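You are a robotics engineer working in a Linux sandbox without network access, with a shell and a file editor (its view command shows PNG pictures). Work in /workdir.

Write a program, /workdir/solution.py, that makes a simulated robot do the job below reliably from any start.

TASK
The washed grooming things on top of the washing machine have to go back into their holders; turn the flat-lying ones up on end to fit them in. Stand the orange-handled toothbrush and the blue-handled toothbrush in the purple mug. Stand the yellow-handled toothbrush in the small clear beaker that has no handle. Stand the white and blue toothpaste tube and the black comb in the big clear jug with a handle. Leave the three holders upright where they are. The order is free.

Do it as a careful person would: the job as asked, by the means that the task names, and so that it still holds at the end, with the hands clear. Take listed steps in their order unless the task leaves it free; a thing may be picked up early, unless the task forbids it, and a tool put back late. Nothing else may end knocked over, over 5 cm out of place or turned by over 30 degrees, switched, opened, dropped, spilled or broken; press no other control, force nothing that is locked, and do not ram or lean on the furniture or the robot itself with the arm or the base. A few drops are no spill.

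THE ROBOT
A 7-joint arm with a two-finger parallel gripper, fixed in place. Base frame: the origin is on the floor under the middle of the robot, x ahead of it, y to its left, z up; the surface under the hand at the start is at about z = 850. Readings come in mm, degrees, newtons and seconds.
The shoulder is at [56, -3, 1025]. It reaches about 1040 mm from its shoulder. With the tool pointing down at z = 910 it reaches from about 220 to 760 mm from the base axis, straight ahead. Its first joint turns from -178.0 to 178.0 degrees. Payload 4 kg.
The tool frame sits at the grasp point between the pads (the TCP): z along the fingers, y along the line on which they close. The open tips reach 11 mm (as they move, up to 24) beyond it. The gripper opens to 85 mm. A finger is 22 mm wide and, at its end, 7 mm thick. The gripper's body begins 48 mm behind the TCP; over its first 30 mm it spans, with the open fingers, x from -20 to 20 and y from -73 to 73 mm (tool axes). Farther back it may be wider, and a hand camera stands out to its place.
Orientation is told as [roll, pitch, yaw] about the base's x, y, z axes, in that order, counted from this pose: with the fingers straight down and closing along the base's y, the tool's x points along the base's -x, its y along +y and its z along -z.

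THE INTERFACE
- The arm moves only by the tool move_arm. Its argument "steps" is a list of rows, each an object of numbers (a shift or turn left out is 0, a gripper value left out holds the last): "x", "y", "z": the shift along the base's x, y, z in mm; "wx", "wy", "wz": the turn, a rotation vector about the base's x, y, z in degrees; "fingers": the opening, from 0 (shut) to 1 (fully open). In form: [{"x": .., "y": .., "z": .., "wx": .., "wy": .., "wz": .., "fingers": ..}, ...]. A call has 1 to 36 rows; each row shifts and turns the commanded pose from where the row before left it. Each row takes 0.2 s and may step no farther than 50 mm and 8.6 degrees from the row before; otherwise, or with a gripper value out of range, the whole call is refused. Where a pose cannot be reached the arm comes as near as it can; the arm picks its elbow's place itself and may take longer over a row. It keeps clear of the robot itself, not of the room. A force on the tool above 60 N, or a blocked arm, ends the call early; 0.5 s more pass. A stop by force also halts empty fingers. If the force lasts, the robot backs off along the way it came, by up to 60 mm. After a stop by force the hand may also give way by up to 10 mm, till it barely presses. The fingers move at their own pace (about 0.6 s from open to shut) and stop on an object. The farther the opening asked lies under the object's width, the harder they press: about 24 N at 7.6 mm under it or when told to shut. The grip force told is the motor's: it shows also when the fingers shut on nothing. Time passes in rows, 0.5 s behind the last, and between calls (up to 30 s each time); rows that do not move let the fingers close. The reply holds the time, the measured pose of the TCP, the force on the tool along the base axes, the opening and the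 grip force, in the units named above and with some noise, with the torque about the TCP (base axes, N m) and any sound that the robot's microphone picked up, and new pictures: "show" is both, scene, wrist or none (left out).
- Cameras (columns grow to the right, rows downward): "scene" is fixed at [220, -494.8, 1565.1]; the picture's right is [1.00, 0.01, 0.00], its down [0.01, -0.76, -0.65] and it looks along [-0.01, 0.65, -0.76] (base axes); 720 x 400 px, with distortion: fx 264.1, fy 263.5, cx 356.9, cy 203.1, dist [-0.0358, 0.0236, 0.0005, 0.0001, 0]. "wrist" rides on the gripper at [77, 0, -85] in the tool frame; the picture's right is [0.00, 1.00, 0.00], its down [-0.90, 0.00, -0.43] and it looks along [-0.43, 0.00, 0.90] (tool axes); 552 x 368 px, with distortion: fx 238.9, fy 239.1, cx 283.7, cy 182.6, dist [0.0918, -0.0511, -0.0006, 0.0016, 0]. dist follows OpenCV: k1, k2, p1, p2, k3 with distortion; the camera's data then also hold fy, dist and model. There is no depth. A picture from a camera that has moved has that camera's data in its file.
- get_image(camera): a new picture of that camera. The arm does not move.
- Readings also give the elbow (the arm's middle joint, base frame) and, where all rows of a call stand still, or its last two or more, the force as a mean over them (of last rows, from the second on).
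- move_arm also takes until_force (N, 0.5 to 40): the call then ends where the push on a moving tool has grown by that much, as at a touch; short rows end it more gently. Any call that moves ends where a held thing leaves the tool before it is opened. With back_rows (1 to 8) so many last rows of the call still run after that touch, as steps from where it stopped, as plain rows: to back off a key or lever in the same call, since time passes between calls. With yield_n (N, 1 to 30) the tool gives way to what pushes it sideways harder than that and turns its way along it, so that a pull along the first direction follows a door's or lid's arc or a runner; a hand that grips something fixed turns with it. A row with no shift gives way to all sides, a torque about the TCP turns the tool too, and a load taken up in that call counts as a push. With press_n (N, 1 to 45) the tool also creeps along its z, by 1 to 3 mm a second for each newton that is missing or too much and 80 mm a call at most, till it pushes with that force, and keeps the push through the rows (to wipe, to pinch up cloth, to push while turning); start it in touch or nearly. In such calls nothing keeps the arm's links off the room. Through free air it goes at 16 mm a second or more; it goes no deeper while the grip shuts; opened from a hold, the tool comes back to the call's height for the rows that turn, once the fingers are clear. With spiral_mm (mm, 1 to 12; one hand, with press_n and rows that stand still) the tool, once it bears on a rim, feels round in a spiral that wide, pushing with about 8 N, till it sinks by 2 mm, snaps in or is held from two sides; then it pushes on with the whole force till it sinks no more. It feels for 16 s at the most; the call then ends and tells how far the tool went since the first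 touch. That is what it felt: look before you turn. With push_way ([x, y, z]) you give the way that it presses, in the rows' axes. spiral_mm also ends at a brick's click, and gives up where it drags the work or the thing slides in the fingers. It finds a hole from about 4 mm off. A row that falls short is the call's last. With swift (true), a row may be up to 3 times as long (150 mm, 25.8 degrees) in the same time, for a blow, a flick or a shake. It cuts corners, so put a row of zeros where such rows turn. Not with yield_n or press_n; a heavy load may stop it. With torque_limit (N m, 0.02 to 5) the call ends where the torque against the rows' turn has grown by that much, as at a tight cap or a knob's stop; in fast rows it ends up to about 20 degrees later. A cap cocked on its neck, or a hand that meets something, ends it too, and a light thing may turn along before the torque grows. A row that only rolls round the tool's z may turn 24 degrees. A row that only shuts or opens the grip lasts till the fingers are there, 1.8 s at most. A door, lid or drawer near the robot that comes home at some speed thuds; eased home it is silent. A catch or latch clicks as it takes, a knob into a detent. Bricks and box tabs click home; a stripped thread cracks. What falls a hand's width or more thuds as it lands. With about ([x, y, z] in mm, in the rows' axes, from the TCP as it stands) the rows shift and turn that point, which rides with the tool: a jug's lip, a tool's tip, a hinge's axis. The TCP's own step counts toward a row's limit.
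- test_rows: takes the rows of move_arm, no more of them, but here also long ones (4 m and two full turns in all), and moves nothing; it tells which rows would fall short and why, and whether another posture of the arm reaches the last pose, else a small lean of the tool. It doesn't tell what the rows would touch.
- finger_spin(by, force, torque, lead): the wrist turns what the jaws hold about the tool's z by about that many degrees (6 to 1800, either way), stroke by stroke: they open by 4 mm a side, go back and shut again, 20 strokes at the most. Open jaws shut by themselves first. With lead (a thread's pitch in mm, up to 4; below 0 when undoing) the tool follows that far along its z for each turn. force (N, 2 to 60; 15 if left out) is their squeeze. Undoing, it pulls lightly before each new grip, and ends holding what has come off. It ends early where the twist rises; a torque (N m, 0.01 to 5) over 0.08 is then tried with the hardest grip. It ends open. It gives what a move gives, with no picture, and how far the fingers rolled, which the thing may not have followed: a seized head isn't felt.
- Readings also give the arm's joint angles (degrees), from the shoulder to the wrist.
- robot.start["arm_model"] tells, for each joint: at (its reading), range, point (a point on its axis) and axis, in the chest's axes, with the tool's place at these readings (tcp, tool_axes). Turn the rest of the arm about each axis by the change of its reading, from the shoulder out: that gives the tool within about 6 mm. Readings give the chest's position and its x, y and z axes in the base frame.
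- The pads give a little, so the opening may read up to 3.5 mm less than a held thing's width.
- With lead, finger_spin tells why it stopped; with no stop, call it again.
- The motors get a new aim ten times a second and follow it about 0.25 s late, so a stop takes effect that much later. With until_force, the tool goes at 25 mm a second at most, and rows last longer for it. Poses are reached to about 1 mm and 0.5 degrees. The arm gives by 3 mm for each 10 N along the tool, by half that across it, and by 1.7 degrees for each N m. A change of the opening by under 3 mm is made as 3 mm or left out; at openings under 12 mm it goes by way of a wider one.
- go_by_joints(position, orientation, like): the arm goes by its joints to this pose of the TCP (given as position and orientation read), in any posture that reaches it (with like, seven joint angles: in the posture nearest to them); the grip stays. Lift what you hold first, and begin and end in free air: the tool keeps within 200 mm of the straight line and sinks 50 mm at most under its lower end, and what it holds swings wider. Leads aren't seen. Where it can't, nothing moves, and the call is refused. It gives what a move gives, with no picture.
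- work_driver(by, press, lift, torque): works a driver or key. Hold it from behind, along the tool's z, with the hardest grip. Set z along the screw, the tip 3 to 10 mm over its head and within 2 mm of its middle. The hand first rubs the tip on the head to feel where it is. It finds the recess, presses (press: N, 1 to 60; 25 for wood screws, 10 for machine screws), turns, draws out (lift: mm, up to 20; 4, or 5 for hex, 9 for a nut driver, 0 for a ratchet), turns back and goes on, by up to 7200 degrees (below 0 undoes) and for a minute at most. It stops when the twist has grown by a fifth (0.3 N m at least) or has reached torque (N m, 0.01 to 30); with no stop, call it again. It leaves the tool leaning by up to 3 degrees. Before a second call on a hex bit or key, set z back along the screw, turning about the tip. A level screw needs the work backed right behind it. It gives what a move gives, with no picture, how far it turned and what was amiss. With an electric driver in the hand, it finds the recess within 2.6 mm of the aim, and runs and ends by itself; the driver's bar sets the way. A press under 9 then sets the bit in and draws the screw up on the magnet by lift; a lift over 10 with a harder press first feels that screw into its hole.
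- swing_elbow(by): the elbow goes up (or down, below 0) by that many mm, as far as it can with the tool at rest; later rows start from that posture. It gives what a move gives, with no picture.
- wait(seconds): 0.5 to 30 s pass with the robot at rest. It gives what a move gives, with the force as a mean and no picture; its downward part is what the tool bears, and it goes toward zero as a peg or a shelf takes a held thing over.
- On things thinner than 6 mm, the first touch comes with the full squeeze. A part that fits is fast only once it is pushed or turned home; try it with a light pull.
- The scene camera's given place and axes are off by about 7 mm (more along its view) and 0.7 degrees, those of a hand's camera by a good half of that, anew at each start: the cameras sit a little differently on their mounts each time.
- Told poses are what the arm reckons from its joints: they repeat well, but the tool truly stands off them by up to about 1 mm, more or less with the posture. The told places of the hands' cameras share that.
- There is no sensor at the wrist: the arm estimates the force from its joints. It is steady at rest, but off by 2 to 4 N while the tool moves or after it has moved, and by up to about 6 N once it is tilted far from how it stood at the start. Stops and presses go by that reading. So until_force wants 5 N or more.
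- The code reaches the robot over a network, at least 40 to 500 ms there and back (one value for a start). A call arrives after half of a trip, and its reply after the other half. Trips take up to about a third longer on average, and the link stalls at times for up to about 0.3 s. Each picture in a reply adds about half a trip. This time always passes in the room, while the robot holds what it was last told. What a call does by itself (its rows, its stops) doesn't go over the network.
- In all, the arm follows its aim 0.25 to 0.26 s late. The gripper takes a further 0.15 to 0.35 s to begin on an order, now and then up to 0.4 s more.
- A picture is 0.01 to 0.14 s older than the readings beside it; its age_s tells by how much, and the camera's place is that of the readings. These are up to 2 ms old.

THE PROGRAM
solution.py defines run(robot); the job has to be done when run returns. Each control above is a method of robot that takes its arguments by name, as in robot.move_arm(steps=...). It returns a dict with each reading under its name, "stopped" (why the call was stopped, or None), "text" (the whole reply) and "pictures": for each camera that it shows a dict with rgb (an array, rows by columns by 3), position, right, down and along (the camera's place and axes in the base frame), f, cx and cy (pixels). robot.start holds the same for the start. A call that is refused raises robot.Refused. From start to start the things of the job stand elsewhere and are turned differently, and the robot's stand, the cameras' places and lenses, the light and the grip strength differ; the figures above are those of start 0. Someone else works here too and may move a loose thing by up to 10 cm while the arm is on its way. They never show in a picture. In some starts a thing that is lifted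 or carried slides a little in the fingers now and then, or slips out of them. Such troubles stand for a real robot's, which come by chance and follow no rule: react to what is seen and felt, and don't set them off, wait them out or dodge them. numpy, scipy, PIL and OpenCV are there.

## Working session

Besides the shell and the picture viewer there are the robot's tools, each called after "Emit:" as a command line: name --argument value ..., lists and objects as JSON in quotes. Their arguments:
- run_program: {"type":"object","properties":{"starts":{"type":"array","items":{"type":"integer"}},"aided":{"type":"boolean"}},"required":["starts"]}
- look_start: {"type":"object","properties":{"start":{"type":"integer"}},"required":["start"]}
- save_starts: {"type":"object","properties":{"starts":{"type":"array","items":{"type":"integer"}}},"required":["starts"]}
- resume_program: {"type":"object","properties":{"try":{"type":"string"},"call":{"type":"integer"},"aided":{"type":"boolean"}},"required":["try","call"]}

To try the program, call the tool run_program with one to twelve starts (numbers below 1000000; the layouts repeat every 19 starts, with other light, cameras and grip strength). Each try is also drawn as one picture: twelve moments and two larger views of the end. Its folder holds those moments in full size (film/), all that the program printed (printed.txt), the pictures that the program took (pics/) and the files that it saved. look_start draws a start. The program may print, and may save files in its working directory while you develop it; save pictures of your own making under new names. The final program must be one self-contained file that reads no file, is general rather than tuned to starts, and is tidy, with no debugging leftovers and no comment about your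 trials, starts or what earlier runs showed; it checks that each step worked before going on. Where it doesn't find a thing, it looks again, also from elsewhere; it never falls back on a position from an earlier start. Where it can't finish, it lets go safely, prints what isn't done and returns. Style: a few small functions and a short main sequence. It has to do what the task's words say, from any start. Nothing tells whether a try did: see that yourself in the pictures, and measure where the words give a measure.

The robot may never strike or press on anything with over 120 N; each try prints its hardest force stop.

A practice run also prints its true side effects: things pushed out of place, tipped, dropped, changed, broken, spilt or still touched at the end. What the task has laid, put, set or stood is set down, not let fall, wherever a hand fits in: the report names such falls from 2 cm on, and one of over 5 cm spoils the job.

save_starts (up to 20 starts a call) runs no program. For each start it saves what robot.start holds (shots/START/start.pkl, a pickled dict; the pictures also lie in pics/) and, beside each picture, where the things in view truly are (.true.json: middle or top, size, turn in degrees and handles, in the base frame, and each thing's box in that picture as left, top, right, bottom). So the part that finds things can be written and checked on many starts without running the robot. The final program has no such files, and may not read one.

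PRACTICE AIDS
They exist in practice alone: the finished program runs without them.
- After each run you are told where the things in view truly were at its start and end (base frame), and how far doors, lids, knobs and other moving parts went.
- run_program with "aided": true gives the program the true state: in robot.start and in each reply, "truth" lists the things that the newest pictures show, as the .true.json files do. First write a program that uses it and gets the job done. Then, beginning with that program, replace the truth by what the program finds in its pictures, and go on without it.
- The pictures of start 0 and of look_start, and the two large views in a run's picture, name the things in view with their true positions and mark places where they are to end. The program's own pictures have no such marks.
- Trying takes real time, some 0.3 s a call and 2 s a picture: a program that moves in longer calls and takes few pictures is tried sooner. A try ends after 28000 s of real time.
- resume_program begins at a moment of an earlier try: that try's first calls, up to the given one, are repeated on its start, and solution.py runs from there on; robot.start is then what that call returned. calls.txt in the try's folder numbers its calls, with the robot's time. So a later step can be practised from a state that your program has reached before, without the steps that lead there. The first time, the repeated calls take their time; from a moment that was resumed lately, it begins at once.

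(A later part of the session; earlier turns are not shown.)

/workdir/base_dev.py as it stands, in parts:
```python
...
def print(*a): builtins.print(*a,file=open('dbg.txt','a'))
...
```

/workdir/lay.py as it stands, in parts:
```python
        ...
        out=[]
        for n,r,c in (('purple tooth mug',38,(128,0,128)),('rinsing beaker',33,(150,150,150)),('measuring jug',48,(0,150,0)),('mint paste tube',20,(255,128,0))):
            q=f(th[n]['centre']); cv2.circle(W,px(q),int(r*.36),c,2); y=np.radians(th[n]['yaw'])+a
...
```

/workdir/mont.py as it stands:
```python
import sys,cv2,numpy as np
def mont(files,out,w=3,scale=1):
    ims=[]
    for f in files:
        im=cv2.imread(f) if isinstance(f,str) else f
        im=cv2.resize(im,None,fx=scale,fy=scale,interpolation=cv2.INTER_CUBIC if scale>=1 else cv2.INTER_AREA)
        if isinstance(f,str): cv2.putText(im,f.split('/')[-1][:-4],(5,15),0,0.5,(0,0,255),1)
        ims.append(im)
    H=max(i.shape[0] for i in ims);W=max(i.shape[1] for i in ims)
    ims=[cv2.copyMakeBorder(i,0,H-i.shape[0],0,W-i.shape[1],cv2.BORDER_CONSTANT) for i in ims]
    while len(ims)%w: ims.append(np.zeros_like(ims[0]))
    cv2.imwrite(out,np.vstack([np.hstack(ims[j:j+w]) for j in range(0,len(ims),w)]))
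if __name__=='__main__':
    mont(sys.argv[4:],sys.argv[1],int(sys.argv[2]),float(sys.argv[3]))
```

View /workdir/v/m.png

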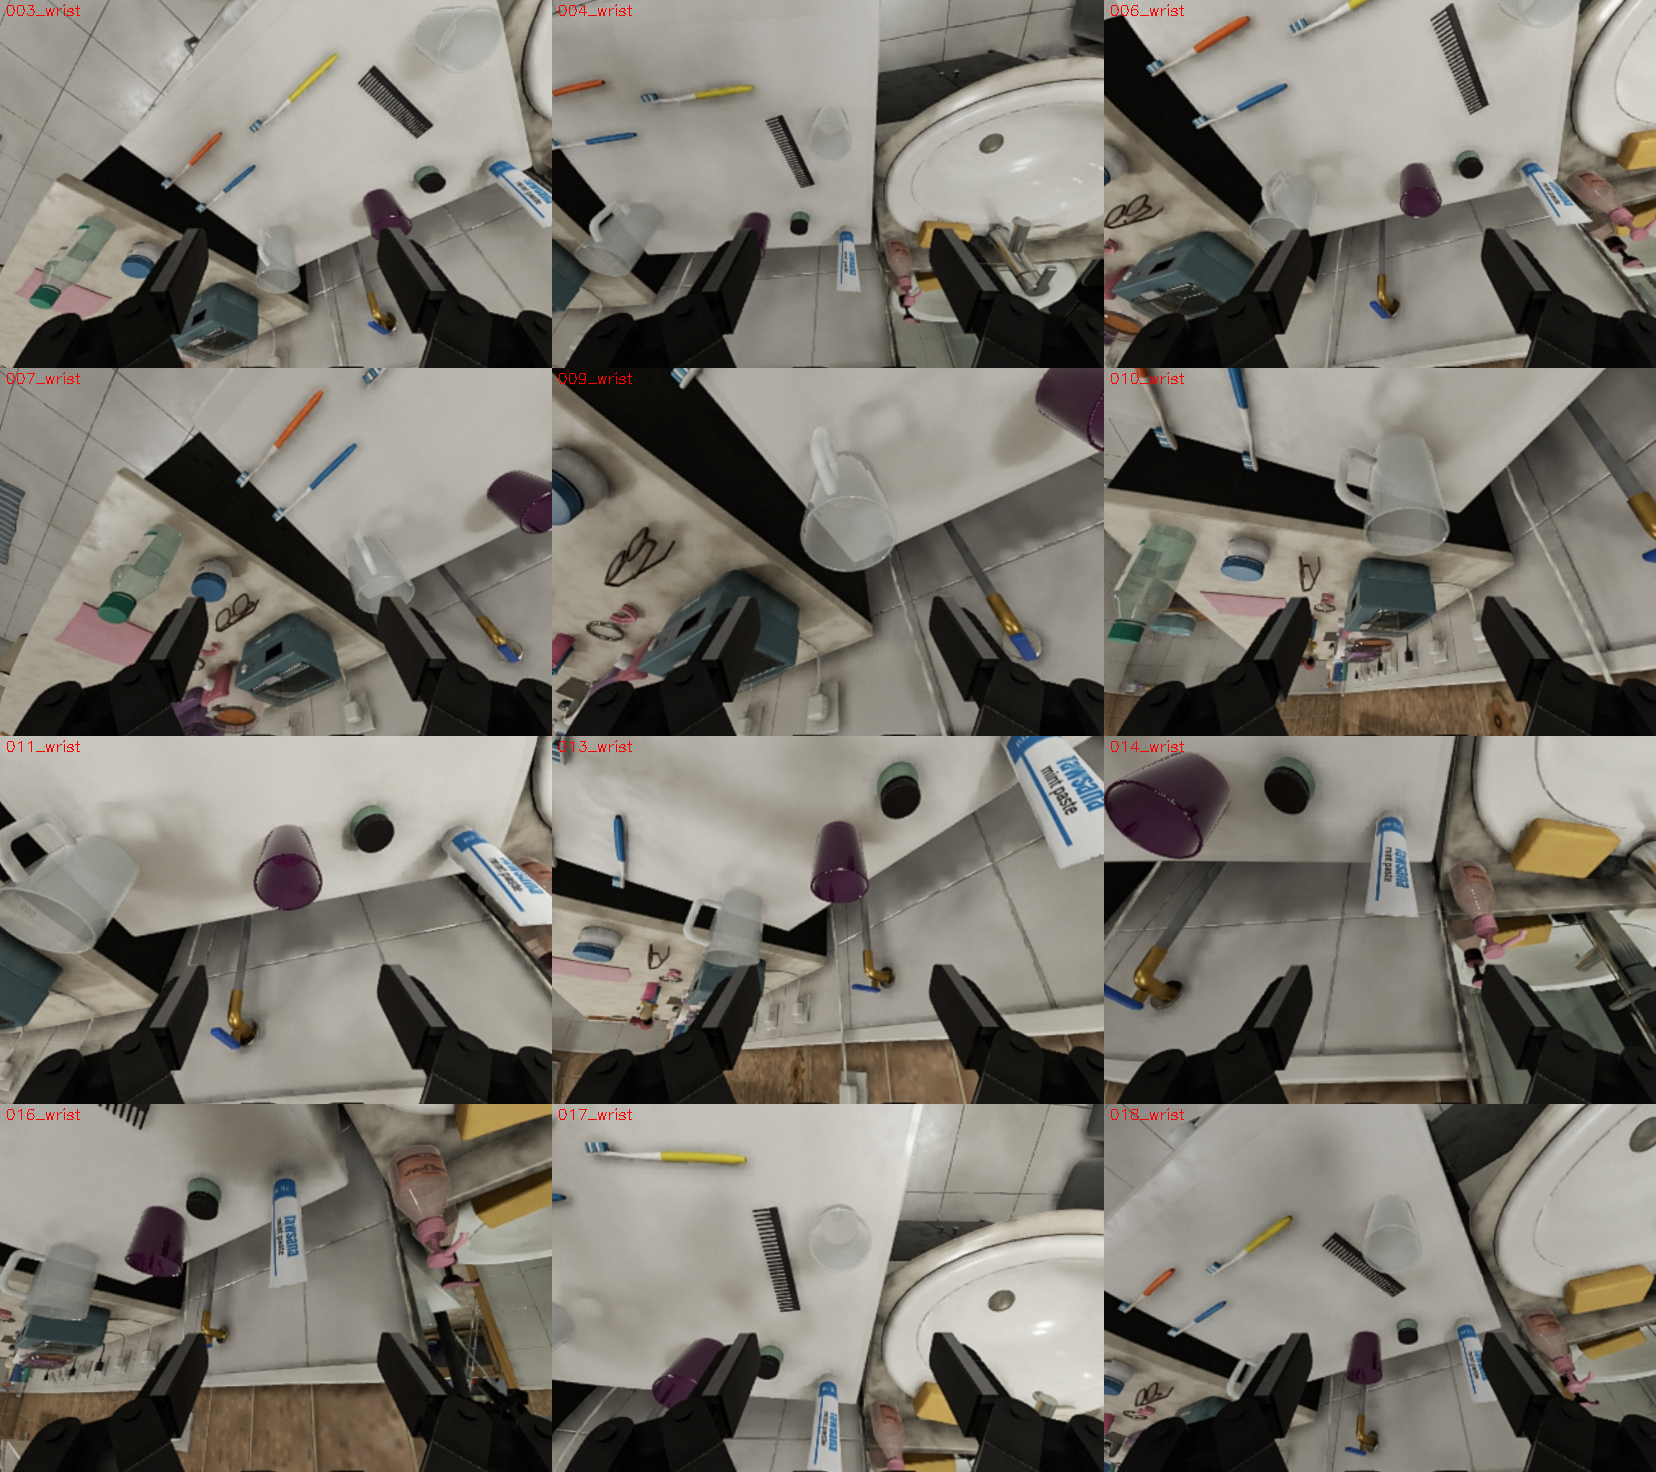

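```bash
cd /workdir; cat > ds.py <<'E'
import pickle,glob,numpy as np,cv2
from scipy.spatial.transform import Rotation as Rot
R0=np.diag([-1.,1,-1])
def load(s):
    f=sorted(glob.glob(f'runs/00[34]_start{s}/log.pkl'))[-1]
    st,log=pickle.load(open(f,'rb'))
    T={}
    for t in st['truth']+[t for _,r in log for t in r['truth']]:
        if t['name']=='toothbrush':
            T.setdefault('brushes',[])
            if t['centre'] not in T['brushes']: T['brushes'].append(t['centre'])
        else: T[t['name']]=t
    return st,log,T
def toolpose(r): return np.array(r['position']),Rot.from_euler('xyz',r['orientation'],degrees=True).as_matrix()@R0
def K(p): return np.array([[p['f'],0,p['cx']],[0,p['fy'],p['cy']],[0,0,1]])
def Rc(p): return np.array([p['right'],p['down'],p['along']]).T
E
cat > he.py <<'E'
from ds import *
from scipy.optimize import least_squares
import itertools
out={}
sift=cv2.SIFT_create(contrastThreshold=0.015)
for s in range(19):
    st,log,T=load(s)
    P=[r['pictures']['wrist'] for _,r in log]+[st['pictures']['wrist']]
    g=[cv2.cvtColor(p['rgb'],cv2.COLOR_RGB2GRAY) for p in P]
    mask=cv2.erode((np.max(g,0)>110).astype(np.uint8),np.ones((15,15)))
    F=[]
    for p,im in zip(P,g):
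        k,d=sift.detectAndCompute(im,mask)
        uv=cv2.undistortPoints(np.array([q.pt for q in k])[:,None]-0.25,K(p),p['dist'])[:,0]
        F.append((np.c_[uv,np.ones(len(uv))],d))
    A=[];B=[];I=[];J=[]
    for i,j in itertools.combinations(range(len(P)),2):
        for m,n in cv2.BFMatcher().knnMatch(F[i][1],F[j][1],k=2):
            if m.distance<0.7*n.distance: A.append(F[i][0][m.queryIdx]);B.append(F[j][0][m.trainIdx]);I.append(i);J.append(j)
    A,B,I,J=map(np.array,(A,B,I,J))
    Rs=np.array([Rc(p) for p in P]);ps=np.array([p['position'] for p in P])
    def res(x,full=False):
        R=Rs@Rot.from_rotvec(x[3:],degrees=True).as_matrix(); c=ps+Rs@x[:3]
        a=np.einsum('nij,nj->ni',R[I],A);b=np.einsum('nij,nj->ni',R[J],B);t=c[J]-c[I]
        e=np.sum(np.cross(a,b)*t,1)/np.sqrt((np.cross(t,a)**2).sum(1)+(np.cross(t,b)**2).sum(1))*239
        return e if full else np.r_[e,x[:3]/6,x[3:]/1]
    r=least_squares(res,np.zeros(6),loss='cauchy',f_scale=0.5)
    e=res(r.x,True)
    out[s]=r.x
    p,R=toolpose(log[0][1]); 
    print(s,len(A),r.x.round(2),np.median(abs(e)).round(2),np.median(abs(res(np.zeros(6),True))).round(2),(R.T@(P[0]['position']-p)).round(1),[round(p['age_s'],2) for p in P[:4]])
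pickle.dump(out,open('he.pkl','wb'))
print(np.std(list(out.values()),0),np.mean(list(out.values()),0))
E
python3 he.py; python3 -c "
from ds import *
from mont import mont
ims=[]
for s in (0,1,4,7):
    st,log,T=load(s)
    m=np.max([r['pictures']['wrist']['rgb'] for _,r in log[:4]],0)
    ims.append(((m[200:368,110:450,::-1]/255.)**.6*255).astype(np.uint8))
mont(ims,'v/m.png',2,2.2)"
```

```text
0 1557 [ 2.6  -0.13 -1.6  -0.02  0.53  0.2 ] 5.89 5.64 [ 75.5  -1.1 -84.7] [0.02, 0.03, 0.05, 0.03]
1 1494 [-2.85 -0.31 -1.6  -0.04  0.12  0.21] 10.43 10.48 [ 75.2  -0.8 -84.6] [0.03, 0.04, 0.03, 0.02]
2 1571 [ 3.89  1.42 -4.21 -0.05  0.26 -0.01] 12.08 12.06 [ 77.4   1.4 -84.9] [0.01, 0.01, 0.04, 0.03]
3 1892 [ -1.65   8.64 -10.23   0.17  -0.48  -0.31] 5.03 5.46 [ 75.8   0.9 -84.6] [0.04, 0.04, 0.04, 0.02]
4 1617 [-2.4   2.7   2.65 -0.32  0.26  0.79] 5.11 5.43 [ 78.2  -0.1 -85.2] [0.06, 0.04, 0.05, 0.05]
5 1874 [ 6.34  3.43  5.89  0.07 -0.37 -0.45] 3.6 4.1 [ 74.7   0.8 -84.6] [0.08, 0.09, 0.1, 0.11]
6 1386 [-1.4   0.61  3.    0.24  0.52 -0.2 ] 5.65 5.77 [ 75.5  -0.1 -84.6] [0.03, 0.05, 0.03, 0.04]
7 1789 [ 3.37 -1.04  3.04  0.12  0.08  0.34] 6.48 6.63 [ 78.4  -0.3 -85. ] [0.04, 0.05, 0.05, 0.03]
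8 1602 [ 0.8   0.44 -5.28 -0.21  0.12 -0.43] 11.07 11.46 [ 77.4   1.7 -85. ] [0.04, 0.04, 0.05, 0.04]
9 1434 [ 0.08 -0.67 -2.77 -0.29  0.09  0.13] 11.94 12.17 [ 75.7  -1.7 -84.7] [0.02, 0.04, 0.04, 0.02]
10 1798 [ 2.61 -0.55  4.33 -0.29  0.1   0.08] 9.56 9.61 [ 78.1   0.4 -85. ] [0.04, 0.02, 0.05, 0.02]
11 1252 [ 3.57  4.67 -2.61  0.28 -0.1   0.24] 5.68 5.79 [ 77.3  -1.4 -85. ] [0.02, 0.02, 0.02, 0.03]
12 1582 [ 0.48 -1.73  5.04 -0.09 -0.09 -0.1 ] 9.45 9.79 [ 75.3  -1.1 -84.4] [0.05, 0.02, 0.04, 0.04]
13 1715 [ 2.15  4.53 -0.53 -0.03 -0.07 -0.12] 4.71 4.73 [ 76.5   2.1 -85. ] [0.02, 0.05, 0.03, 0.04]
14 1595 [ 4.08 -3.72  5.02 -0.24  0.01  0.28] 5.0 5.39 [ 77.    1.7 -85.1] [0.04, 0.03, 0.03, 0.03]
15 1535 [-1.61  2.16 -4.85 -0.13  0.06 -0.17] 9.72 9.85 [ 78.2  -0.6 -85.2] [0.03, 0.05, 0.03, 0.05]
16 1392 [-2.74 -3.12  0.68 -0.45 -0.23 -0.44] 22.6 22.37 [ 76.9   1.2 -85.1] [0.03, 0.06, 0.05, 0.05]
17 1240 [-0.53 -5.41  2.4  -0.01 -0.13 -0.18] 7.46 7.63 [ 74.8   1.2 -84.4] [0.12, 0.1, 0.11, 0.11]
18 1752 [ 3.06 -2.55  3.14 -0.38  0.16  0.19] 8.54 8.78 [ 78.   -1.4 -85.2] [0.04, 0.04, 0.04, 0.03]
[2.64397234 3.26845945 4.22280972 0.20374075 0.25080827 0.3103532 ] [ 1.04524357  0.49482918  0.07958305 -0.08783598  0.04393734  0.00195317]
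```

View /workdir/v/m.png

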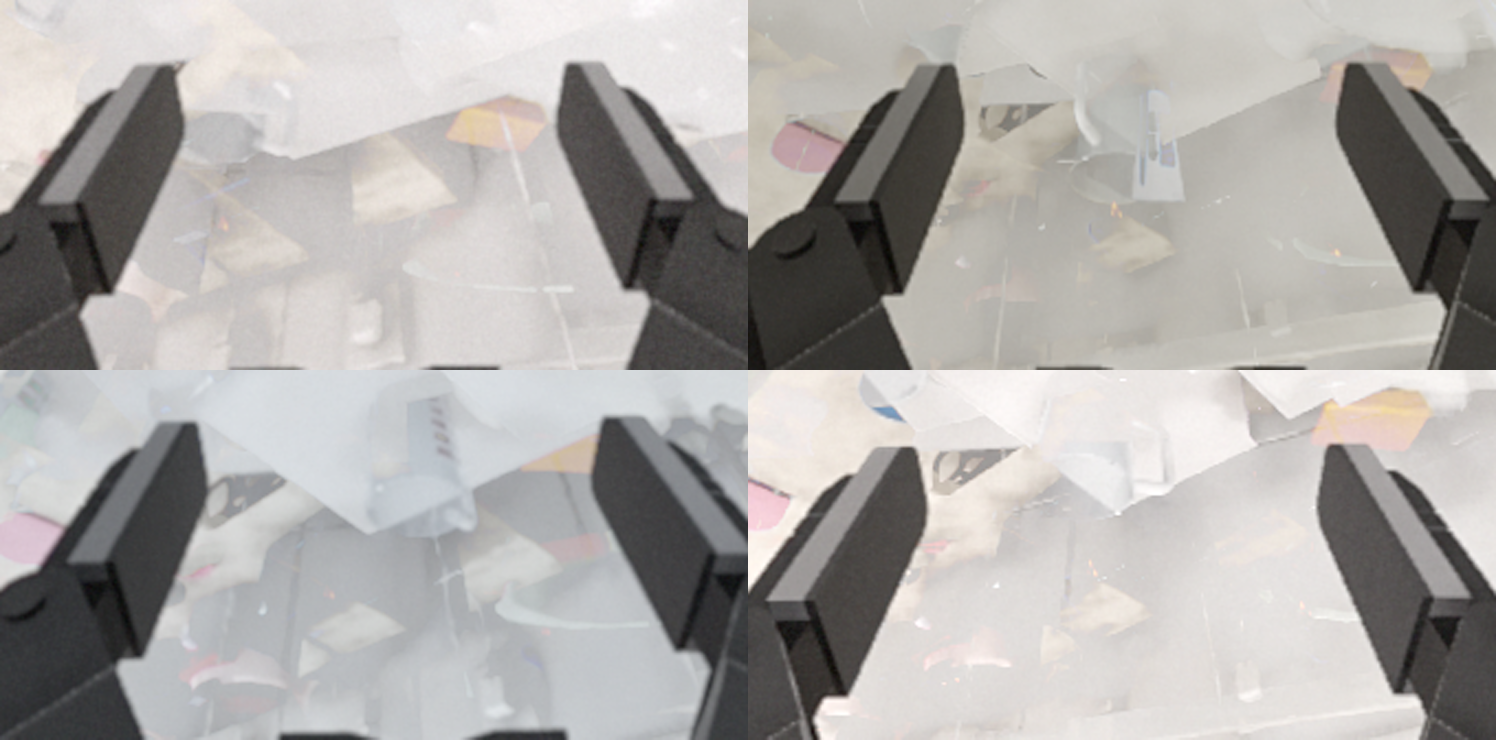

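```bash
cd /workdir; python3 - <<'E'
s=open('he.py').read()
s=s.replace("""    r=least_squares(res,np.zeros(6),loss='cauchy',f_scale=0.5)
""","""    ok=abs(res(np.zeros(6),True))<4; A,B,I,J=A[ok],B[ok],I[ok],J[ok]
    r=least_squares(res,np.zeros(6),loss='cauchy',f_scale=1.0)
    r=least_squares(res,r.x,loss='cauchy',f_scale=0.3)
""").replace(",[round(p['age_s'],2) for p in P[:4]]",",P[0]['cx'],P[0]['cy'],P[0]['dist'][:2],Rot.from_matrix(np.array([[0,1,0],[-.9026,0,-.4305],[-.4305,0,.9026]])@R.T@Rc(P[0])).as_rotvec(degrees=True).round(2)")
open('he.py','w').write(s)
E
python3 he.py
```

```text
0 747 [ 2.36 -0.25 -1.49 -0.02  0.53  0.22] 0.45 0.82 [ 75.5  -1.1 -84.7] 283.7 182.6 [ 0.0918 -0.0511] [0.09 0.01 0.01]
1 625 [-2.51 -0.02 -1.91 -0.03  0.1   0.2 ] 0.38 0.49 [ 75.2  -0.8 -84.6] 283.7 182.6 [ 0.0918 -0.0511] [-0.05 -0.05  0.11]
2 656 [ 3.99  1.8  -4.44 -0.02  0.26 -0.01] 0.47 0.62 [ 77.4   1.4 -84.9] 283.7 182.6 [ 0.0918 -0.0511] [ 0.04 -0.   -0.05]
3 878 [-1.67  7.91 -9.76  0.14 -0.47 -0.3 ] 0.46 0.96 [ 75.8   0.9 -84.6] 283.7 182.6 [ 0.0918 -0.0511] [-0.02  0.02 -0.08]
4 777 [-2.2   2.66  2.54 -0.31  0.26  0.77] 0.39 0.87 [ 78.2  -0.1 -85.2] 283.7 182.6 [ 0.0918 -0.0511] [-0.02  0.04 -0.05]
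5 933 [ 6.28  3.24  5.85  0.07 -0.37 -0.43] 0.45 0.76 [ 74.7   0.8 -84.6] 283.7 182.6 [ 0.0918 -0.0511] [-0.11  0.08  0.03]
6 646 [-1.54  0.33  3.04  0.23  0.52 -0.2 ] 0.44 0.67 [ 75.5  -0.1 -84.6] 283.7 182.6 [ 0.0918 -0.0511] [ 0.02 -0.03 -0.01]
7 810 [ 2.78 -0.75  3.06  0.13  0.1   0.36] 0.42 0.72 [ 78.4  -0.3 -85. ] 283.7 182.6 [ 0.0918 -0.0511] [-0.03 -0.    0.01]
8 663 [ 0.44  0.61 -4.9  -0.19  0.1  -0.39] 0.45 0.67 [ 77.4   1.7 -85. ] 283.7 182.6 [ 0.0918 -0.0511] [-0.03 -0.15  0.01]
9 580 [-0.02 -0.95 -2.11 -0.27  0.08  0.14] 0.41 0.51 [ 75.7  -1.7 -84.7] 283.7 182.6 [ 0.0918 -0.0511] [ 0.11 -0.02  0.03]
10 759 [ 2.46 -0.71  4.13 -0.3   0.1   0.08] 0.44 0.65 [ 78.1   0.4 -85. ] 283.7 182.6 [ 0.0918 -0.0511] [ 0.03  0.11 -0.09]
11 597 [ 3.05  3.95 -2.3   0.27 -0.09  0.26] 0.49 0.68 [ 77.3  -1.4 -85. ] 283.7 182.6 [ 0.0918 -0.0511] [ 0.09 -0.02  0.06]
12 683 [ 0.5  -1.76  5.13 -0.08 -0.09 -0.1 ] 0.43 0.52 [ 75.3  -1.1 -84.4] 283.7 182.6 [ 0.0918 -0.0511] [-0.06 -0.06 -0.06]
13 831 [ 1.63  4.4  -0.4  -0.01 -0.05 -0.09] 0.52 0.58 [ 76.5   2.1 -85. ] 283.7 182.6 [ 0.0918 -0.0511] [-0.09 -0.06  0.05]
14 761 [ 4.26 -3.28  4.87 -0.22 -0.02  0.28] 0.42 0.76 [ 77.    1.7 -85.1] 283.7 182.6 [ 0.0918 -0.0511] [ 0.05 -0.06  0.05]
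15 682 [-1.81  2.03 -4.6  -0.14  0.06 -0.15] 0.45 0.6 [ 78.2  -0.6 -85.2] 283.7 182.6 [ 0.0918 -0.0511] [0.06 0.04 0.06]
16 504 [-2.72 -1.9   0.52 -0.35 -0.21 -0.42] 0.49 0.85 [ 76.9   1.2 -85.1] 283.7 182.6 [ 0.0918 -0.0511] [ 0.14 -0.08 -0.01]
17 555 [-0.7  -5.62  2.77 -0.01 -0.16 -0.17] 0.7 0.74 [ 74.8   1.2 -84.4] 283.7 182.6 [ 0.0918 -0.0511] [ 0.05 -0.03 -0.06]
18 788 [ 2.9  -2.44  3.04 -0.38  0.14  0.18] 0.38 0.62 [ 78.   -1.4 -85.2] 283.7 182.6 [ 0.0918 -0.0511] [ 0.01 -0.04  0.02]
[2.56656124 3.03838631 4.09679406 0.19117666 0.24772068 0.30231285] [ 0.92043254  0.48668762  0.16014808 -0.07866308  0.0418951   0.01199124]
```

```bash
cd /workdir; cat > he2.py <<'E'
from ds import *
from scipy.optimize import least_squares
from scipy.ndimage import map_coordinates, distance_transform_edt as edt
HE=pickle.load(open('he.pkl','rb'))
def fit(log,par=(11,0,11,7),pri=(6,0.3)):
    r=log[0][1]; p,R=toolpose(r); P=r['pictures']['wrist']
    g=np.max([q['pictures']['wrist']['rgb'] for _,q in log[:4]],0).mean(2).astype(np.float32)
    g=cv2.resize(g,None,fx=3,fy=3,interpolation=cv2.INTER_CUBIC)
    dark=g<0.55*np.median(g[600:]);
    dark=g<0.5*np.percentile(g[600:],70)
    sd=(edt(~dark)-edt(dark)); sd=(sd-0.5*np.sign(sd))/3
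    a,dh,tz,th=par; h=r['width']/2+dh
    seg=lambda u,v,n:np.linspace(u,v,n)
    pts=np.vstack([np.vstack([seg([a,h+1.5,tz],[a,h+th-1.5,tz],6),seg([a-3,h,tz],[-a+3,h,tz],6),seg([-a,h,tz-4],[-a,h,-22],8)])*[1,s,1] for s in (1,-1)])
    w=p+pts@R.T
    def res(x):
        Rr=Rc(P)@Rot.from_rotvec(x[3:],degrees=True).as_matrix(); c=P['position']+Rc(P)@x[:3]
        uv=cv2.projectPoints((w-c)@Rr,np.zeros(3),np.zeros(3),K(P),P['dist'])[0][:,0]
        return np.r_[map_coordinates(sd,(uv[:,::-1].T+0.5)*3-0.5,order=1),x[:3]/pri[0]*.5,x[3:]/pri[1]*.5]
    o=least_squares(res,np.zeros(6),loss='soft_l1',f_scale=0.5,diff_step=None,x_scale=[1,1,1,.2,.2,.2])
    return o.x,np.abs(o.fun[:-6]).mean(),o.fun[:-6].reshape(2,-1).mean(0)
D=[];RR=[]
for s in range(19):
    st,log,T=load(s)
    x,e,rr=fit(log);RR.append(rr)
    # effect on a point 250 mm ahead
    q=np.array([0,-60,250.])
    f=lambda x:x[:3]+Rot.from_rotvec(x[3:],degrees=True).apply(q)-q
    D.append(f(x)-f(HE[s]))
    print(s,x.round(2),round(e,2),HE[s].round(1),D[-1].round(1))
print(np.mean(D,0),np.std(D,0));print(np.mean(RR,0).round(2))
E
python3 he2.py
```

```text
0 [ 3.45  6.3  -3.42  5.41  0.28  0.22] 0.81 [ 2.4 -0.3 -1.5 -0.   0.5  0.2] [  0.  -16.8  -8.7]
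1 [-3.44  4.78 -3.79  4.91  0.2   0.33] 0.83 [-2.5 -0.  -1.9 -0.   0.1  0.2] [ -0.3 -16.5  -8. ]
2 [ 1.49  6.8  -5.02  3.6   0.22  0.22] 0.84 [ 4.   1.8 -4.4 -0.   0.3 -0. ] [ -2.4 -10.7  -4.9]
3 [ -5.91  13.75 -11.06   5.5   -0.14  -0.05] 0.82 [-1.7  7.9 -9.8  0.1 -0.5 -0.3] [ -2.5 -17.3  -8.1]
4 [-3.65  9.79  2.42  4.5   0.22  0.78] 0.81 [-2.2  2.7  2.5 -0.3  0.3  0.8] [ -1.5 -13.6  -5.9]
5 [ 3.57  7.58  2.11  5.19  0.03 -0.32] 0.91 [ 6.3  3.2  5.9  0.1 -0.4 -0.4] [ -0.9 -17.7 -10.1]
6 [-1.17  7.94  1.59  5.79  0.2   0.05] 0.94 [-1.5  0.3  3.   0.2  0.5 -0.2] [ -0.7 -16.3  -8.5]
7 [2.05 7.94 2.77 6.05 0.18 0.33] 0.89 [ 2.8 -0.7  3.1  0.1  0.1  0.4] [ -0.4 -16.8  -7.9]
8 [-0.92 14.75 -8.91  6.42  0.24 -0.26] 0.87 [ 0.4  0.6 -4.9 -0.2  0.1 -0.4] [ -0.7 -14.3 -12.5]
9 [ 0.52  6.23 -5.32  4.57 -0.01  0.4 ] 0.87 [-0.  -1.  -2.1 -0.3  0.1  0.1] [  0.5 -13.7  -9.1]
10 [0.79 9.31 4.18 5.44 0.13 0.07] 0.95 [ 2.5 -0.7  4.1 -0.3  0.1  0.1] [ -1.5 -14.7  -7.1]
11 [ 3.44 12.27 -2.3   5.88  0.07  0.22] 0.96 [ 3.1  3.9 -2.3  0.3 -0.1  0.3] [  1.1 -15.8  -7.2]
12 [ 0.16  2.66  2.73  5.12  0.08 -0.02] 0.97 [ 0.5 -1.8  5.1 -0.1 -0.1 -0.1] [  0.4 -18.   -8.8]
13 [-2.04 10.52 -1.74  5.25  0.02  0.16] 0.92 [ 1.6  4.4 -0.4 -0.  -0.  -0.1] [ -3.1 -16.5  -7.9]
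14 [1.21 6.76 1.8  5.84 0.12 0.29] 0.95 [ 4.3 -3.3  4.9 -0.2 -0.   0.3] [ -2.4 -16.1 -10.7]
15 [-3.510e+00  1.156e+01 -4.870e+00  6.350e+00 -1.000e-02 -1.200e-01] 0.98 [-1.8  2.  -4.6 -0.1  0.1 -0.1] [ -2.  -18.4  -8.6]
16 [-5.27  8.22 -2.62  4.8  -0.06 -0.2 ] 0.88 [-2.7 -1.9  0.5 -0.3 -0.2 -0.4] [ -1.7 -12.1  -9.4]
17 [-2.84  4.17 -6.64  6.06  0.03  0.04] 0.97 [-0.7 -5.6  2.8 -0.  -0.2 -0.2] [ -1.1 -16.3 -17.2]
18 [2.71 8.61 0.42 5.35 0.14 0.2 ] 1.01 [ 2.9 -2.4  3.  -0.4  0.1  0.2] [ -0.2 -13.6  -9.7]
[ -1.01508279 -15.54120864  -8.9505423 ] [1.12027859 2.00180299 2.53413199]
[ 0.05  0.09  0.27  0.84  1.73  2.77 -0.01 -0.33 -0.6  -0.78 -0.57  0.69
  2.25  1.97  1.6   1.28  0.91  0.53  0.13 -0.31]
```

```bash
cd /workdir; cat > he3.py <<'E'
from ds import *
from mont import mont
HE=pickle.load(open('he.pkl','rb'))
ims=[]
for s in (1,3):
    st,log,T=load(s); x=HE[s]
    r=log[0][1]; p,R=toolpose(r); P=r['pictures']['wrist']
    m=np.max([r['pictures']['wrist']['rgb'] for _,r in log],0)
    m=cv2.resize(((m[:,:,::-1]/255.)**.6*255).astype(np.uint8),None,fx=5,fy=5,interpolation=cv2.INTER_CUBIC)
    Rr=Rc(P)@Rot.from_rotvec(x[3:],degrees=True).as_matrix(); c=P['position']+Rc(P)@x[:3]
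    for sg in (1,-1):
        h=42.6
        pts=np.array([[11,h+7,-26.5],[11,h+7,11],[11,h,11],[-11,h,11],[-11,h,-26.5],[11,h,-26.5],[11,h,11]])*[1,sg,1]
        uv=cv2.projectPoints((p+pts@R.T-c)@Rr,np.zeros(3),np.zeros(3),K(P),P['dist'])[0][:,0]
        cv2.polylines(m,[((uv+.5)*5).astype(np.int32)],False,(0,0,255))
    ims.append(m[1050:1840,600:2250])
mont(ims,'v/m.png',1,0.8)
E
python3 he3.py
```

```text
(no output)
```

View /workdir/v/m.png

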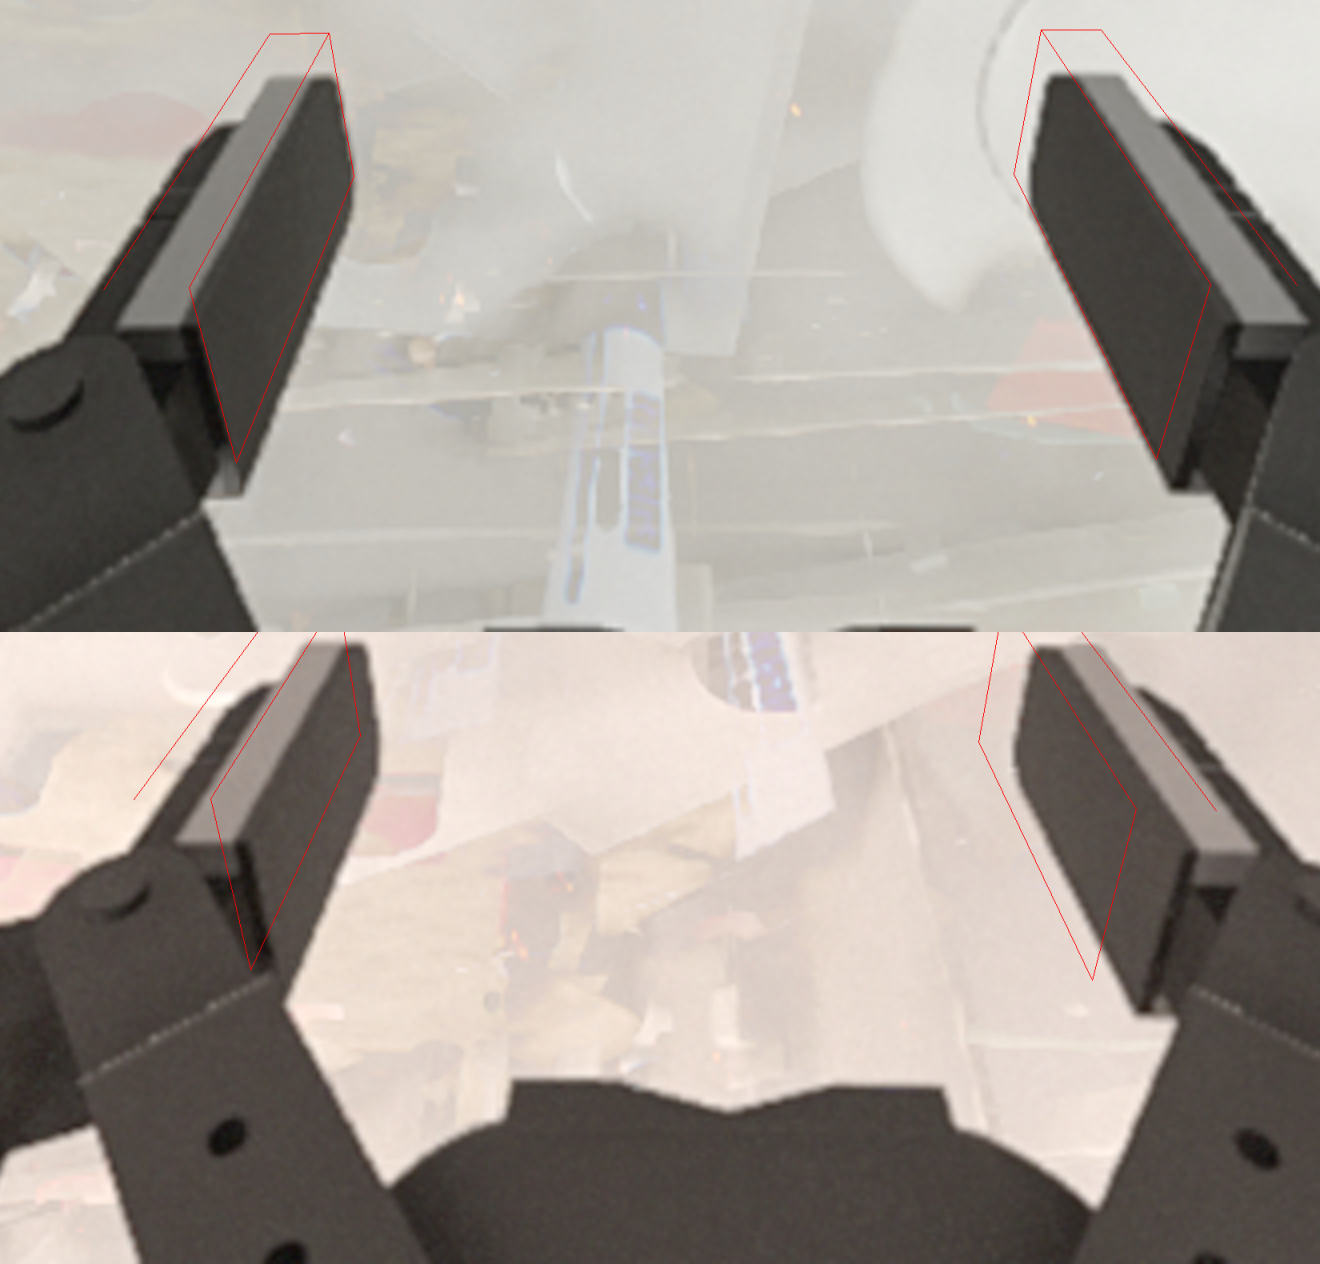

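```bash
cd /workdir; cat > he2.py <<'E'
from ds import *
from scipy.optimize import least_squares
from scipy.ndimage import map_coordinates, distance_transform_edt as edt
np.set_printoptions(suppress=True,precision=2,linewidth=160)
HE=pickle.load(open('he.pkl','rb'))
def prep(log):
    r=log[0][1]; p,R=toolpose(r); P=r['pictures']['wrist']
    g=np.max([q['pictures']['wrist']['rgb'] for _,q in log[:4]],0).mean(2).astype(np.float32)
    g=cv2.resize(g,None,fx=3,fy=3,interpolation=cv2.INTER_CUBIC)
    dark=g<0.55*np.percentile(g[600:],70)
    sd=(edt(~dark)-edt(dark)); sd=(sd-0.5*np.sign(sd))/3
    return p,R,P,sd,r['width']
def model(par,w):
    z1,z2,a,dh=par; h=42.6+dh; seg=np.linspace
    return np.vstack([np.vstack([seg([11,h+1.5,z1],[11,h+5,z1],5),seg([4,h,z2],[-4,h,z2],5),seg([-a,h,0],[-a,h,-22],8)])*[1,s,1] for s in (1,-1)])
def res(x,D,par):
    p,R,P,sd,w=D
    Rr=Rc(P)@Rot.from_rotvec(x[3:],degrees=True).as_matrix(); c=P['position']+Rc(P)@x[:3]
    uv=cv2.projectPoints((p+model(par,w)@R.T-c)@Rr,np.zeros(3),np.zeros(3),K(P),P['dist'])[0][:,0]
    return map_coordinates(sd,(uv[:,::-1].T+0.5)*3-0.5,order=1)
Ds=[prep(load(s)[1]) for s in range(19)]
def allres(v):
    X=v[4:].reshape(19,6)
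    return np.concatenate([np.r_[res(X[s],Ds[s],v[:4])/0.3,(X[s]-HE[s])/[1.5,1.5,1.5,.1,.1,.1]] for s in range(19)])
o=least_squares(allres,np.r_[6,11,11,0,np.array([HE[s] for s in range(19)]).ravel()],loss='soft_l1',max_nfev=30)
par=o.x[:4];print(par)
D=[]
for s in range(19):
    f2=lambda x:np.r_[res(np.r_[x[:3],0,0,x[3]],Ds[s],par),0]
    o=least_squares(f2,np.zeros(4),loss='soft_l1',f_scale=0.5)
    x=np.r_[o.x[:3],0,0,o.x[3]]
    q=np.array([0,-60,250.])
    f=lambda x:x[:3]+Rot.from_rotvec(x[3:],degrees=True).apply(q)-q
    D.append(f(x)-f(HE[s]))
    print(s,x,round(abs(o.fun).mean(),2),HE[s],D[-1])
print(np.mean(D,0),np.std(D,0))
E
python3 he2.py
```

```text
[10.32 10.13  8.    0.21]
0 [ 4.22 -4.81 -3.38  0.    0.    0.38] 0.25 [ 2.36 -0.25 -1.49 -0.02  0.53  0.22] [-0.28 -4.64 -1.9 ]
1 [-3.17 -5.26 -3.98  0.    0.    0.22] 0.22 [-2.51 -0.02 -1.91 -0.03  0.1   0.2 ] [-1.07 -5.37 -2.1 ]
2 [ 1.92 -0.87 -6.84  0.    0.    0.21] 0.25 [ 3.99  1.8  -4.44 -0.02  0.26 -0.01] [-2.96 -2.77 -2.42]
3 [ -6.36   1.79 -11.33   0.     0.    -0.14] 0.22 [-1.67  7.91 -9.76  0.14 -0.47 -0.3 ] [-2.47 -5.54 -1.42]
4 [-2.99  0.93  1.74  0.    0.    0.93] 0.2 [-2.2   2.66  2.54 -0.31  0.26  0.77] [-1.73 -3.09 -1.11]
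5 [ 3.41 -2.44  1.86  0.    0.   -0.44] 0.16 [ 6.28  3.24  5.85  0.07 -0.37 -0.43] [-1.27 -5.38 -3.91]
6 [-0.83 -3.33  1.43  0.    0.    0.01] 0.22 [-1.54  0.33  3.04  0.23  0.52 -0.2 ] [-1.32 -2.65 -1.37]
7 [ 2.52 -3.83  3.61  0.    0.    0.39] 0.18 [ 2.78 -0.75  3.06  0.13  0.1   0.36] [-0.69 -2.5   0.7 ]
8 [-0.33  1.1  -8.81  0.    0.   -0.1 ] 0.31 [ 0.44  0.61 -4.9  -0.19  0.1  -0.39] [-0.89 -0.34 -4.11]
9 [ 0.51 -3.43 -5.79  0.    0.    0.37] 0.26 [-0.02 -0.95 -2.11 -0.27  0.08  0.14] [ 0.42 -3.68 -3.96]
10 [ 1.07 -1.26  4.35  0.    0.    0.09] 0.33 [ 2.46 -0.71  4.13 -0.3   0.1   0.08] [-1.83 -1.87 -0.1 ]
11 [ 3.69  0.34 -2.2   0.    0.    0.29] 0.22 [ 3.05  3.95 -2.3   0.27 -0.09  0.26] [ 1.06 -2.41  0.39]
12 [ 0.35 -7.23  3.17  0.    0.    0.08] 0.22 [ 0.5  -1.76  5.13 -0.08 -0.09 -0.1 ] [ 0.41 -5.82 -2.04]
13 [-1.91 -0.1  -2.07  0.    0.    0.24] 0.24 [ 1.63  4.4  -0.4  -0.01 -0.05 -0.09] [-3.   -4.53 -1.67]
14 [ 1.41 -4.55  1.87  0.    0.    0.27] 0.25 [ 4.26 -3.28  4.87 -0.22 -0.02  0.28] [-2.78 -2.25 -3.23]
15 [-3.76 -1.54 -4.74  0.    0.   -0.26] 0.41 [-1.81  2.03 -4.6  -0.14  0.06 -0.15] [-2.34 -4.19 -0.28]
16 [-5.47 -1.71 -2.79  0.    0.   -0.23] 0.27 [-2.72 -1.9   0.52 -0.35 -0.21 -0.42] [-1.62 -1.34 -3.66]
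17 [-2.78 -8.31 -5.8   0.    0.    0.04] 0.43 [-0.7  -5.62  2.77 -0.01 -0.16 -0.17] [-1.15 -2.75 -8.59]
18 [ 3.08 -2.12  0.47  0.    0.    0.27] 0.35 [ 2.9  -2.44  3.04 -0.38  0.14  0.18] [-0.36 -1.33 -2.96]
[-1.26 -3.29 -2.3 ] [1.14 1.56 2.05]
```

```bash
cd /workdir; python3 - <<'E'
s=open('he2.py').read()
a=s.index('def allres'); b=s.index('D=[]')
s=s[:a]+'''def fit(s,par,x0):
    f2=lambda x:res(np.r_[x[:3],0,0,x[3]],Ds[s],par)
    return least_squares(f2,x0,loss='soft_l1',f_scale=0.5)
def outer(par):
    out=[]
    for s in range(19):
        o=fit(s,par,HE[s][[0,1,2,5]])
        x=np.r_[o.x[:3],0,0,o.x[3]]; q=np.array([0,-60,200.])
        f=lambda x:x[:3]+Rot.from_rotvec(x[3:],degrees=True).apply(q)-q
        out.append(np.r_[o.fun/0.5,(f(x)-f(HE[s]))[1:]/1.5])
    return np.concatenate(out)
par=np.array([4.,7,11,0.1])
for it in range(5):
    r0=outer(par); J=np.array([(outer(par+0.3*e)-r0)/0.3 for e in np.eye(4)]).T
    par=par-np.linalg.lstsq(J,r0,rcond=None)[0]; print(par,(r0**2).mean())
'''+s[b:]
open('he2.py','w').write(s)
E
python3 he2.py
```

```text
[ 4.22  6.87 10.2   0.59] 4.546790364766749
[4.3  6.98 9.82 0.53] 2.8157400807797397
[5.4  7.19 9.22 0.55] 2.5295179160456023
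[6.13 7.19 8.75 0.39] 1.9725987369273237
[6.51 7.06 8.56 0.68] 4.919643326276434
0 [ 4.27 -3.33 -7.39  0.    0.    0.38] 0.31 [ 2.36 -0.25 -1.49 -0.02  0.53  0.22] [-0.24 -3.16 -5.91]
1 [-3.15 -3.8  -7.88  0.    0.    0.27] 0.2 [-2.51 -0.02 -1.91 -0.03  0.1   0.2 ] [-1.   -3.91 -6.01]
2 [  1.91   0.6  -10.7    0.     0.     0.15] 0.27 [ 3.99  1.8  -4.44 -0.02  0.26 -0.01] [-3.03 -1.31 -6.29]
3 [ -6.36   3.3  -15.32   0.     0.    -0.09] 0.27 [-1.67  7.91 -9.76  0.14 -0.47 -0.3 ] [-2.41 -4.02 -5.41]
4 [-3.04  2.42 -2.07  0.    0.    0.9 ] 0.19 [-2.2   2.66  2.54 -0.31  0.26  0.77] [-1.81 -1.6  -4.92]
5 [ 3.49 -0.94 -2.    0.    0.   -0.45] 0.15 [ 6.28  3.24  5.85  0.07 -0.37 -0.43] [-1.19 -3.88 -7.77]
6 [-0.82 -1.81 -2.47  0.    0.   -0.01] 0.26 [-1.54  0.33  3.04  0.23  0.52 -0.2 ] [-1.33 -1.14 -5.27]
7 [ 2.58 -2.36 -0.43  0.    0.    0.44] 0.19 [ 2.78 -0.75  3.06  0.13  0.1   0.36] [-0.57 -1.03 -3.34]
8 [ 0.25 -2.89 -1.82  0.    0.    0.42] 2.61 [ 0.44  0.61 -4.9  -0.19  0.1  -0.39] [ 0.23 -4.32  2.89]
9 [ 0.56 -2.02 -9.68  0.    0.    0.46] 0.27 [-0.02 -0.95 -2.11 -0.27  0.08  0.14] [ 0.56 -2.26 -7.85]
10 [1.13 0.22 0.42 0.   0.   0.13] 0.35 [ 2.46 -0.71  4.13 -0.3   0.1   0.08] [-1.73 -0.39 -4.03]
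11 [ 1.31  0.35 -3.14  0.    0.   -1.92] 1.21 [ 3.05  3.95 -2.3   0.27 -0.09  0.26] [-3.63 -2.37 -0.55]
12 [ 0.33 -5.85 -0.62  0.    0.    0.07] 0.26 [ 0.5  -1.76  5.13 -0.08 -0.09 -0.1 ] [ 0.39 -4.43 -5.83]
13 [-1.97  1.38 -5.92  0.    0.    0.19] 0.27 [ 1.63  4.4  -0.4  -0.01 -0.05 -0.09] [-3.11 -3.05 -5.52]
14 [ 1.55 -3.07 -1.94  0.    0.    0.34] 0.21 [ 4.26 -3.28  4.87 -0.22 -0.02  0.28] [-2.57 -0.77 -7.04]
15 [-3.8  -0.12 -8.74  0.    0.   -0.26] 0.43 [-1.81  2.03 -4.6  -0.14  0.06 -0.15] [-2.38 -2.76 -4.29]
16 [-5.45 -0.29 -6.58  0.    0.   -0.16] 0.3 [-2.72 -1.9   0.52 -0.35 -0.21 -0.42] [-1.53  0.08 -7.46]
17 [-2.95 -6.8  -9.94  0.    0.   -0.09] 0.42 [-0.7  -5.62  2.77 -0.01 -0.16 -0.17] [ -1.45  -1.24 -12.73]
18 [ 3.15 -0.66 -3.45  0.    0.    0.3 ] 0.39 [ 2.9  -2.44  3.04 -0.38  0.14  0.18] [-0.26  0.14 -6.88]
[-1.42 -2.18 -5.48] [1.2  1.47 3.04]
```

```bash
cd /workdir; python3 - <<'E'
s=open('he2.py').read()
a=s.index('def outer'); b=s.index('D=[]')
s=s[:a]+'''import sys
par=np.array(list(map(float,sys.argv[1:5])))
'''+s[b:]
s=s.replace("seg([11,h+1.5,z1],[11,h+5,z1],5),seg([4,h,z2],[-4,h,z2],5)","seg([z1,h+1.5,11],[z1,h+5,11],5),seg([0,h,z2],[-8,h,z2],5)").replace("    print(s,x,","    if len(sys.argv)>5: print(s,x,")
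s+="\n"
open('he2.py','w').write(s)
E
python3 he2.py 7 11 12 0.2 v; python3 he2.py 7 11 11 0.2;  python3 he2.py 7 10 11 0;
```

```text
0 [ 4.22 -1.48 -0.97  0.    0.    0.37] 0.28 [ 2.36 -0.25 -1.49 -0.02  0.53  0.22] [-0.3  -1.3   0.51]
1 [-3.12 -1.96 -1.4   0.    0.    0.26] 0.22 [-2.51 -0.02 -1.91 -0.03  0.1   0.2 ] [-0.98 -2.07  0.47]
2 [ 1.91  2.41 -4.36  0.    0.    0.19] 0.25 [ 3.99  1.8  -4.44 -0.02  0.26 -0.01] [-2.98  0.51  0.06]
3 [-6.37  5.1  -8.83  0.    0.   -0.15] 0.25 [-1.67  7.91 -9.76  0.14 -0.47 -0.3 ] [-2.48 -2.22  1.08]
4 [-3.06  4.25  4.22  0.    0.    0.9 ] 0.24 [-2.2   2.66  2.54 -0.31  0.26  0.77] [-1.84  0.22  1.36]
5 [ 3.39  0.83  4.34  0.    0.   -0.46] 0.16 [ 6.28  3.24  5.85  0.07 -0.37 -0.43] [-1.31 -2.11 -1.43]
6 [-0.79 -0.01  3.97  0.    0.    0.04] 0.22 [-1.54  0.33  3.04  0.23  0.52 -0.2 ] [-1.25  0.66  1.18]
7 [ 2.56 -0.53  6.08  0.    0.    0.42] 0.18 [ 2.78 -0.75  3.06  0.13  0.1   0.36] [-0.62  0.8   3.17]
8 [-0.35  4.41 -6.35  0.    0.   -0.14] 0.29 [ 0.44  0.61 -4.9  -0.19  0.1  -0.39] [-0.95  2.97 -1.64]
9 [ 0.61 -0.22 -3.26  0.    0.    0.51] 0.27 [-0.02 -0.95 -2.11 -0.27  0.08  0.14] [ 0.67 -0.46 -1.43]
10 [1.09 1.99 6.92 0.   0.   0.1 ] 0.35 [ 2.46 -0.71  4.13 -0.3   0.1   0.08] [-1.81  1.37  2.47]
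11 [3.67 3.64 0.28 0.   0.   0.25] 0.22 [ 3.05  3.95 -2.3   0.27 -0.09  0.26] [1.   0.89 2.87]
12 [ 0.37 -3.96  5.6   0.    0.    0.09] 0.26 [ 0.5  -1.76  5.13 -0.08 -0.09 -0.1 ] [ 0.45 -2.55  0.39]
13 [-1.87  3.2   0.36  0.    0.    0.27] 0.27 [ 1.63  4.4  -0.4  -0.01 -0.05 -0.09] [-2.93 -1.23  0.75]
14 [ 1.41 -1.26  4.45  0.    0.    0.25] 0.23 [ 4.26 -3.28  4.87 -0.22 -0.02  0.28] [-2.8   1.04 -0.65]
15 [-3.84  1.79 -2.41  0.    0.   -0.3 ] 0.4 [-1.81  2.03 -4.6  -0.14  0.06 -0.15] [-2.46 -0.86  2.05]
16 [-5.46  1.57 -0.38  0.    0.   -0.21] 0.28 [-2.72 -1.9   0.52 -0.35 -0.21 -0.42] [-1.59  1.94 -1.25]
17 [-2.8  -5.   -3.25  0.    0.    0.02] 0.42 [-0.7  -5.62  2.77 -0.01 -0.16 -0.17] [-1.19  0.56 -6.03]
18 [3.13 1.09 2.98 0.   0.   0.3 ] 0.37 [ 2.9  -2.44  3.04 -0.38  0.14  0.18] [-0.27  1.89 -0.45]
[-1.24  0.    0.18] [1.17 1.55 2.04]
[-1.33 -0.36 -0.57] [1.21 1.55 2.02]
[-0.9  -0.24 -0.36] [1.99 1.42 2.11]
```

```bash
cd /workdir; cat > crop.py <<'E'
from ds import *
from mont import mont
import sys
def crops(name,starts,half,zc,k=(0,1)):
    ims=[]
    for s in starts:
        st,log,T=load(s)
        L=[r for t,r in log if t==name]
        for i in k:
            P=L[i]['pictures']['wrist']; c=np.array(T[name]['centre'],float);c[2]=zc
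            q=(c-P['position'])@Rc(P); uv=cv2.projectPoints(q[None],np.zeros(3),np.zeros(3),K(P),P['dist'])[0][0,0]
            im=cv2.getRectSubPix(P['rgb'],(2*half,2*half),tuple(uv))[::-1,::-1,::-1]
            im=cv2.resize(im,(270,270),interpolation=cv2.INTER_CUBIC)
            d=c-P['position']
            cv2.putText(im,f"{s} {(T[name]['yaw']-np.degrees(np.arctan2(d[1],d[0])))%360:.0f}",(3,14),0,.5,(0,0,255))
            ims.append(im)
    return ims
mont(crops('mint paste tube',[0,2,3,5,6,10],70,940)+crops('rinsing beaker',[0,2,3],55,900)+crops('measuring jug',[2,5,7],80,920),'v/m.png',6)
E
python3 crop.py
```

```text
(no output)
```

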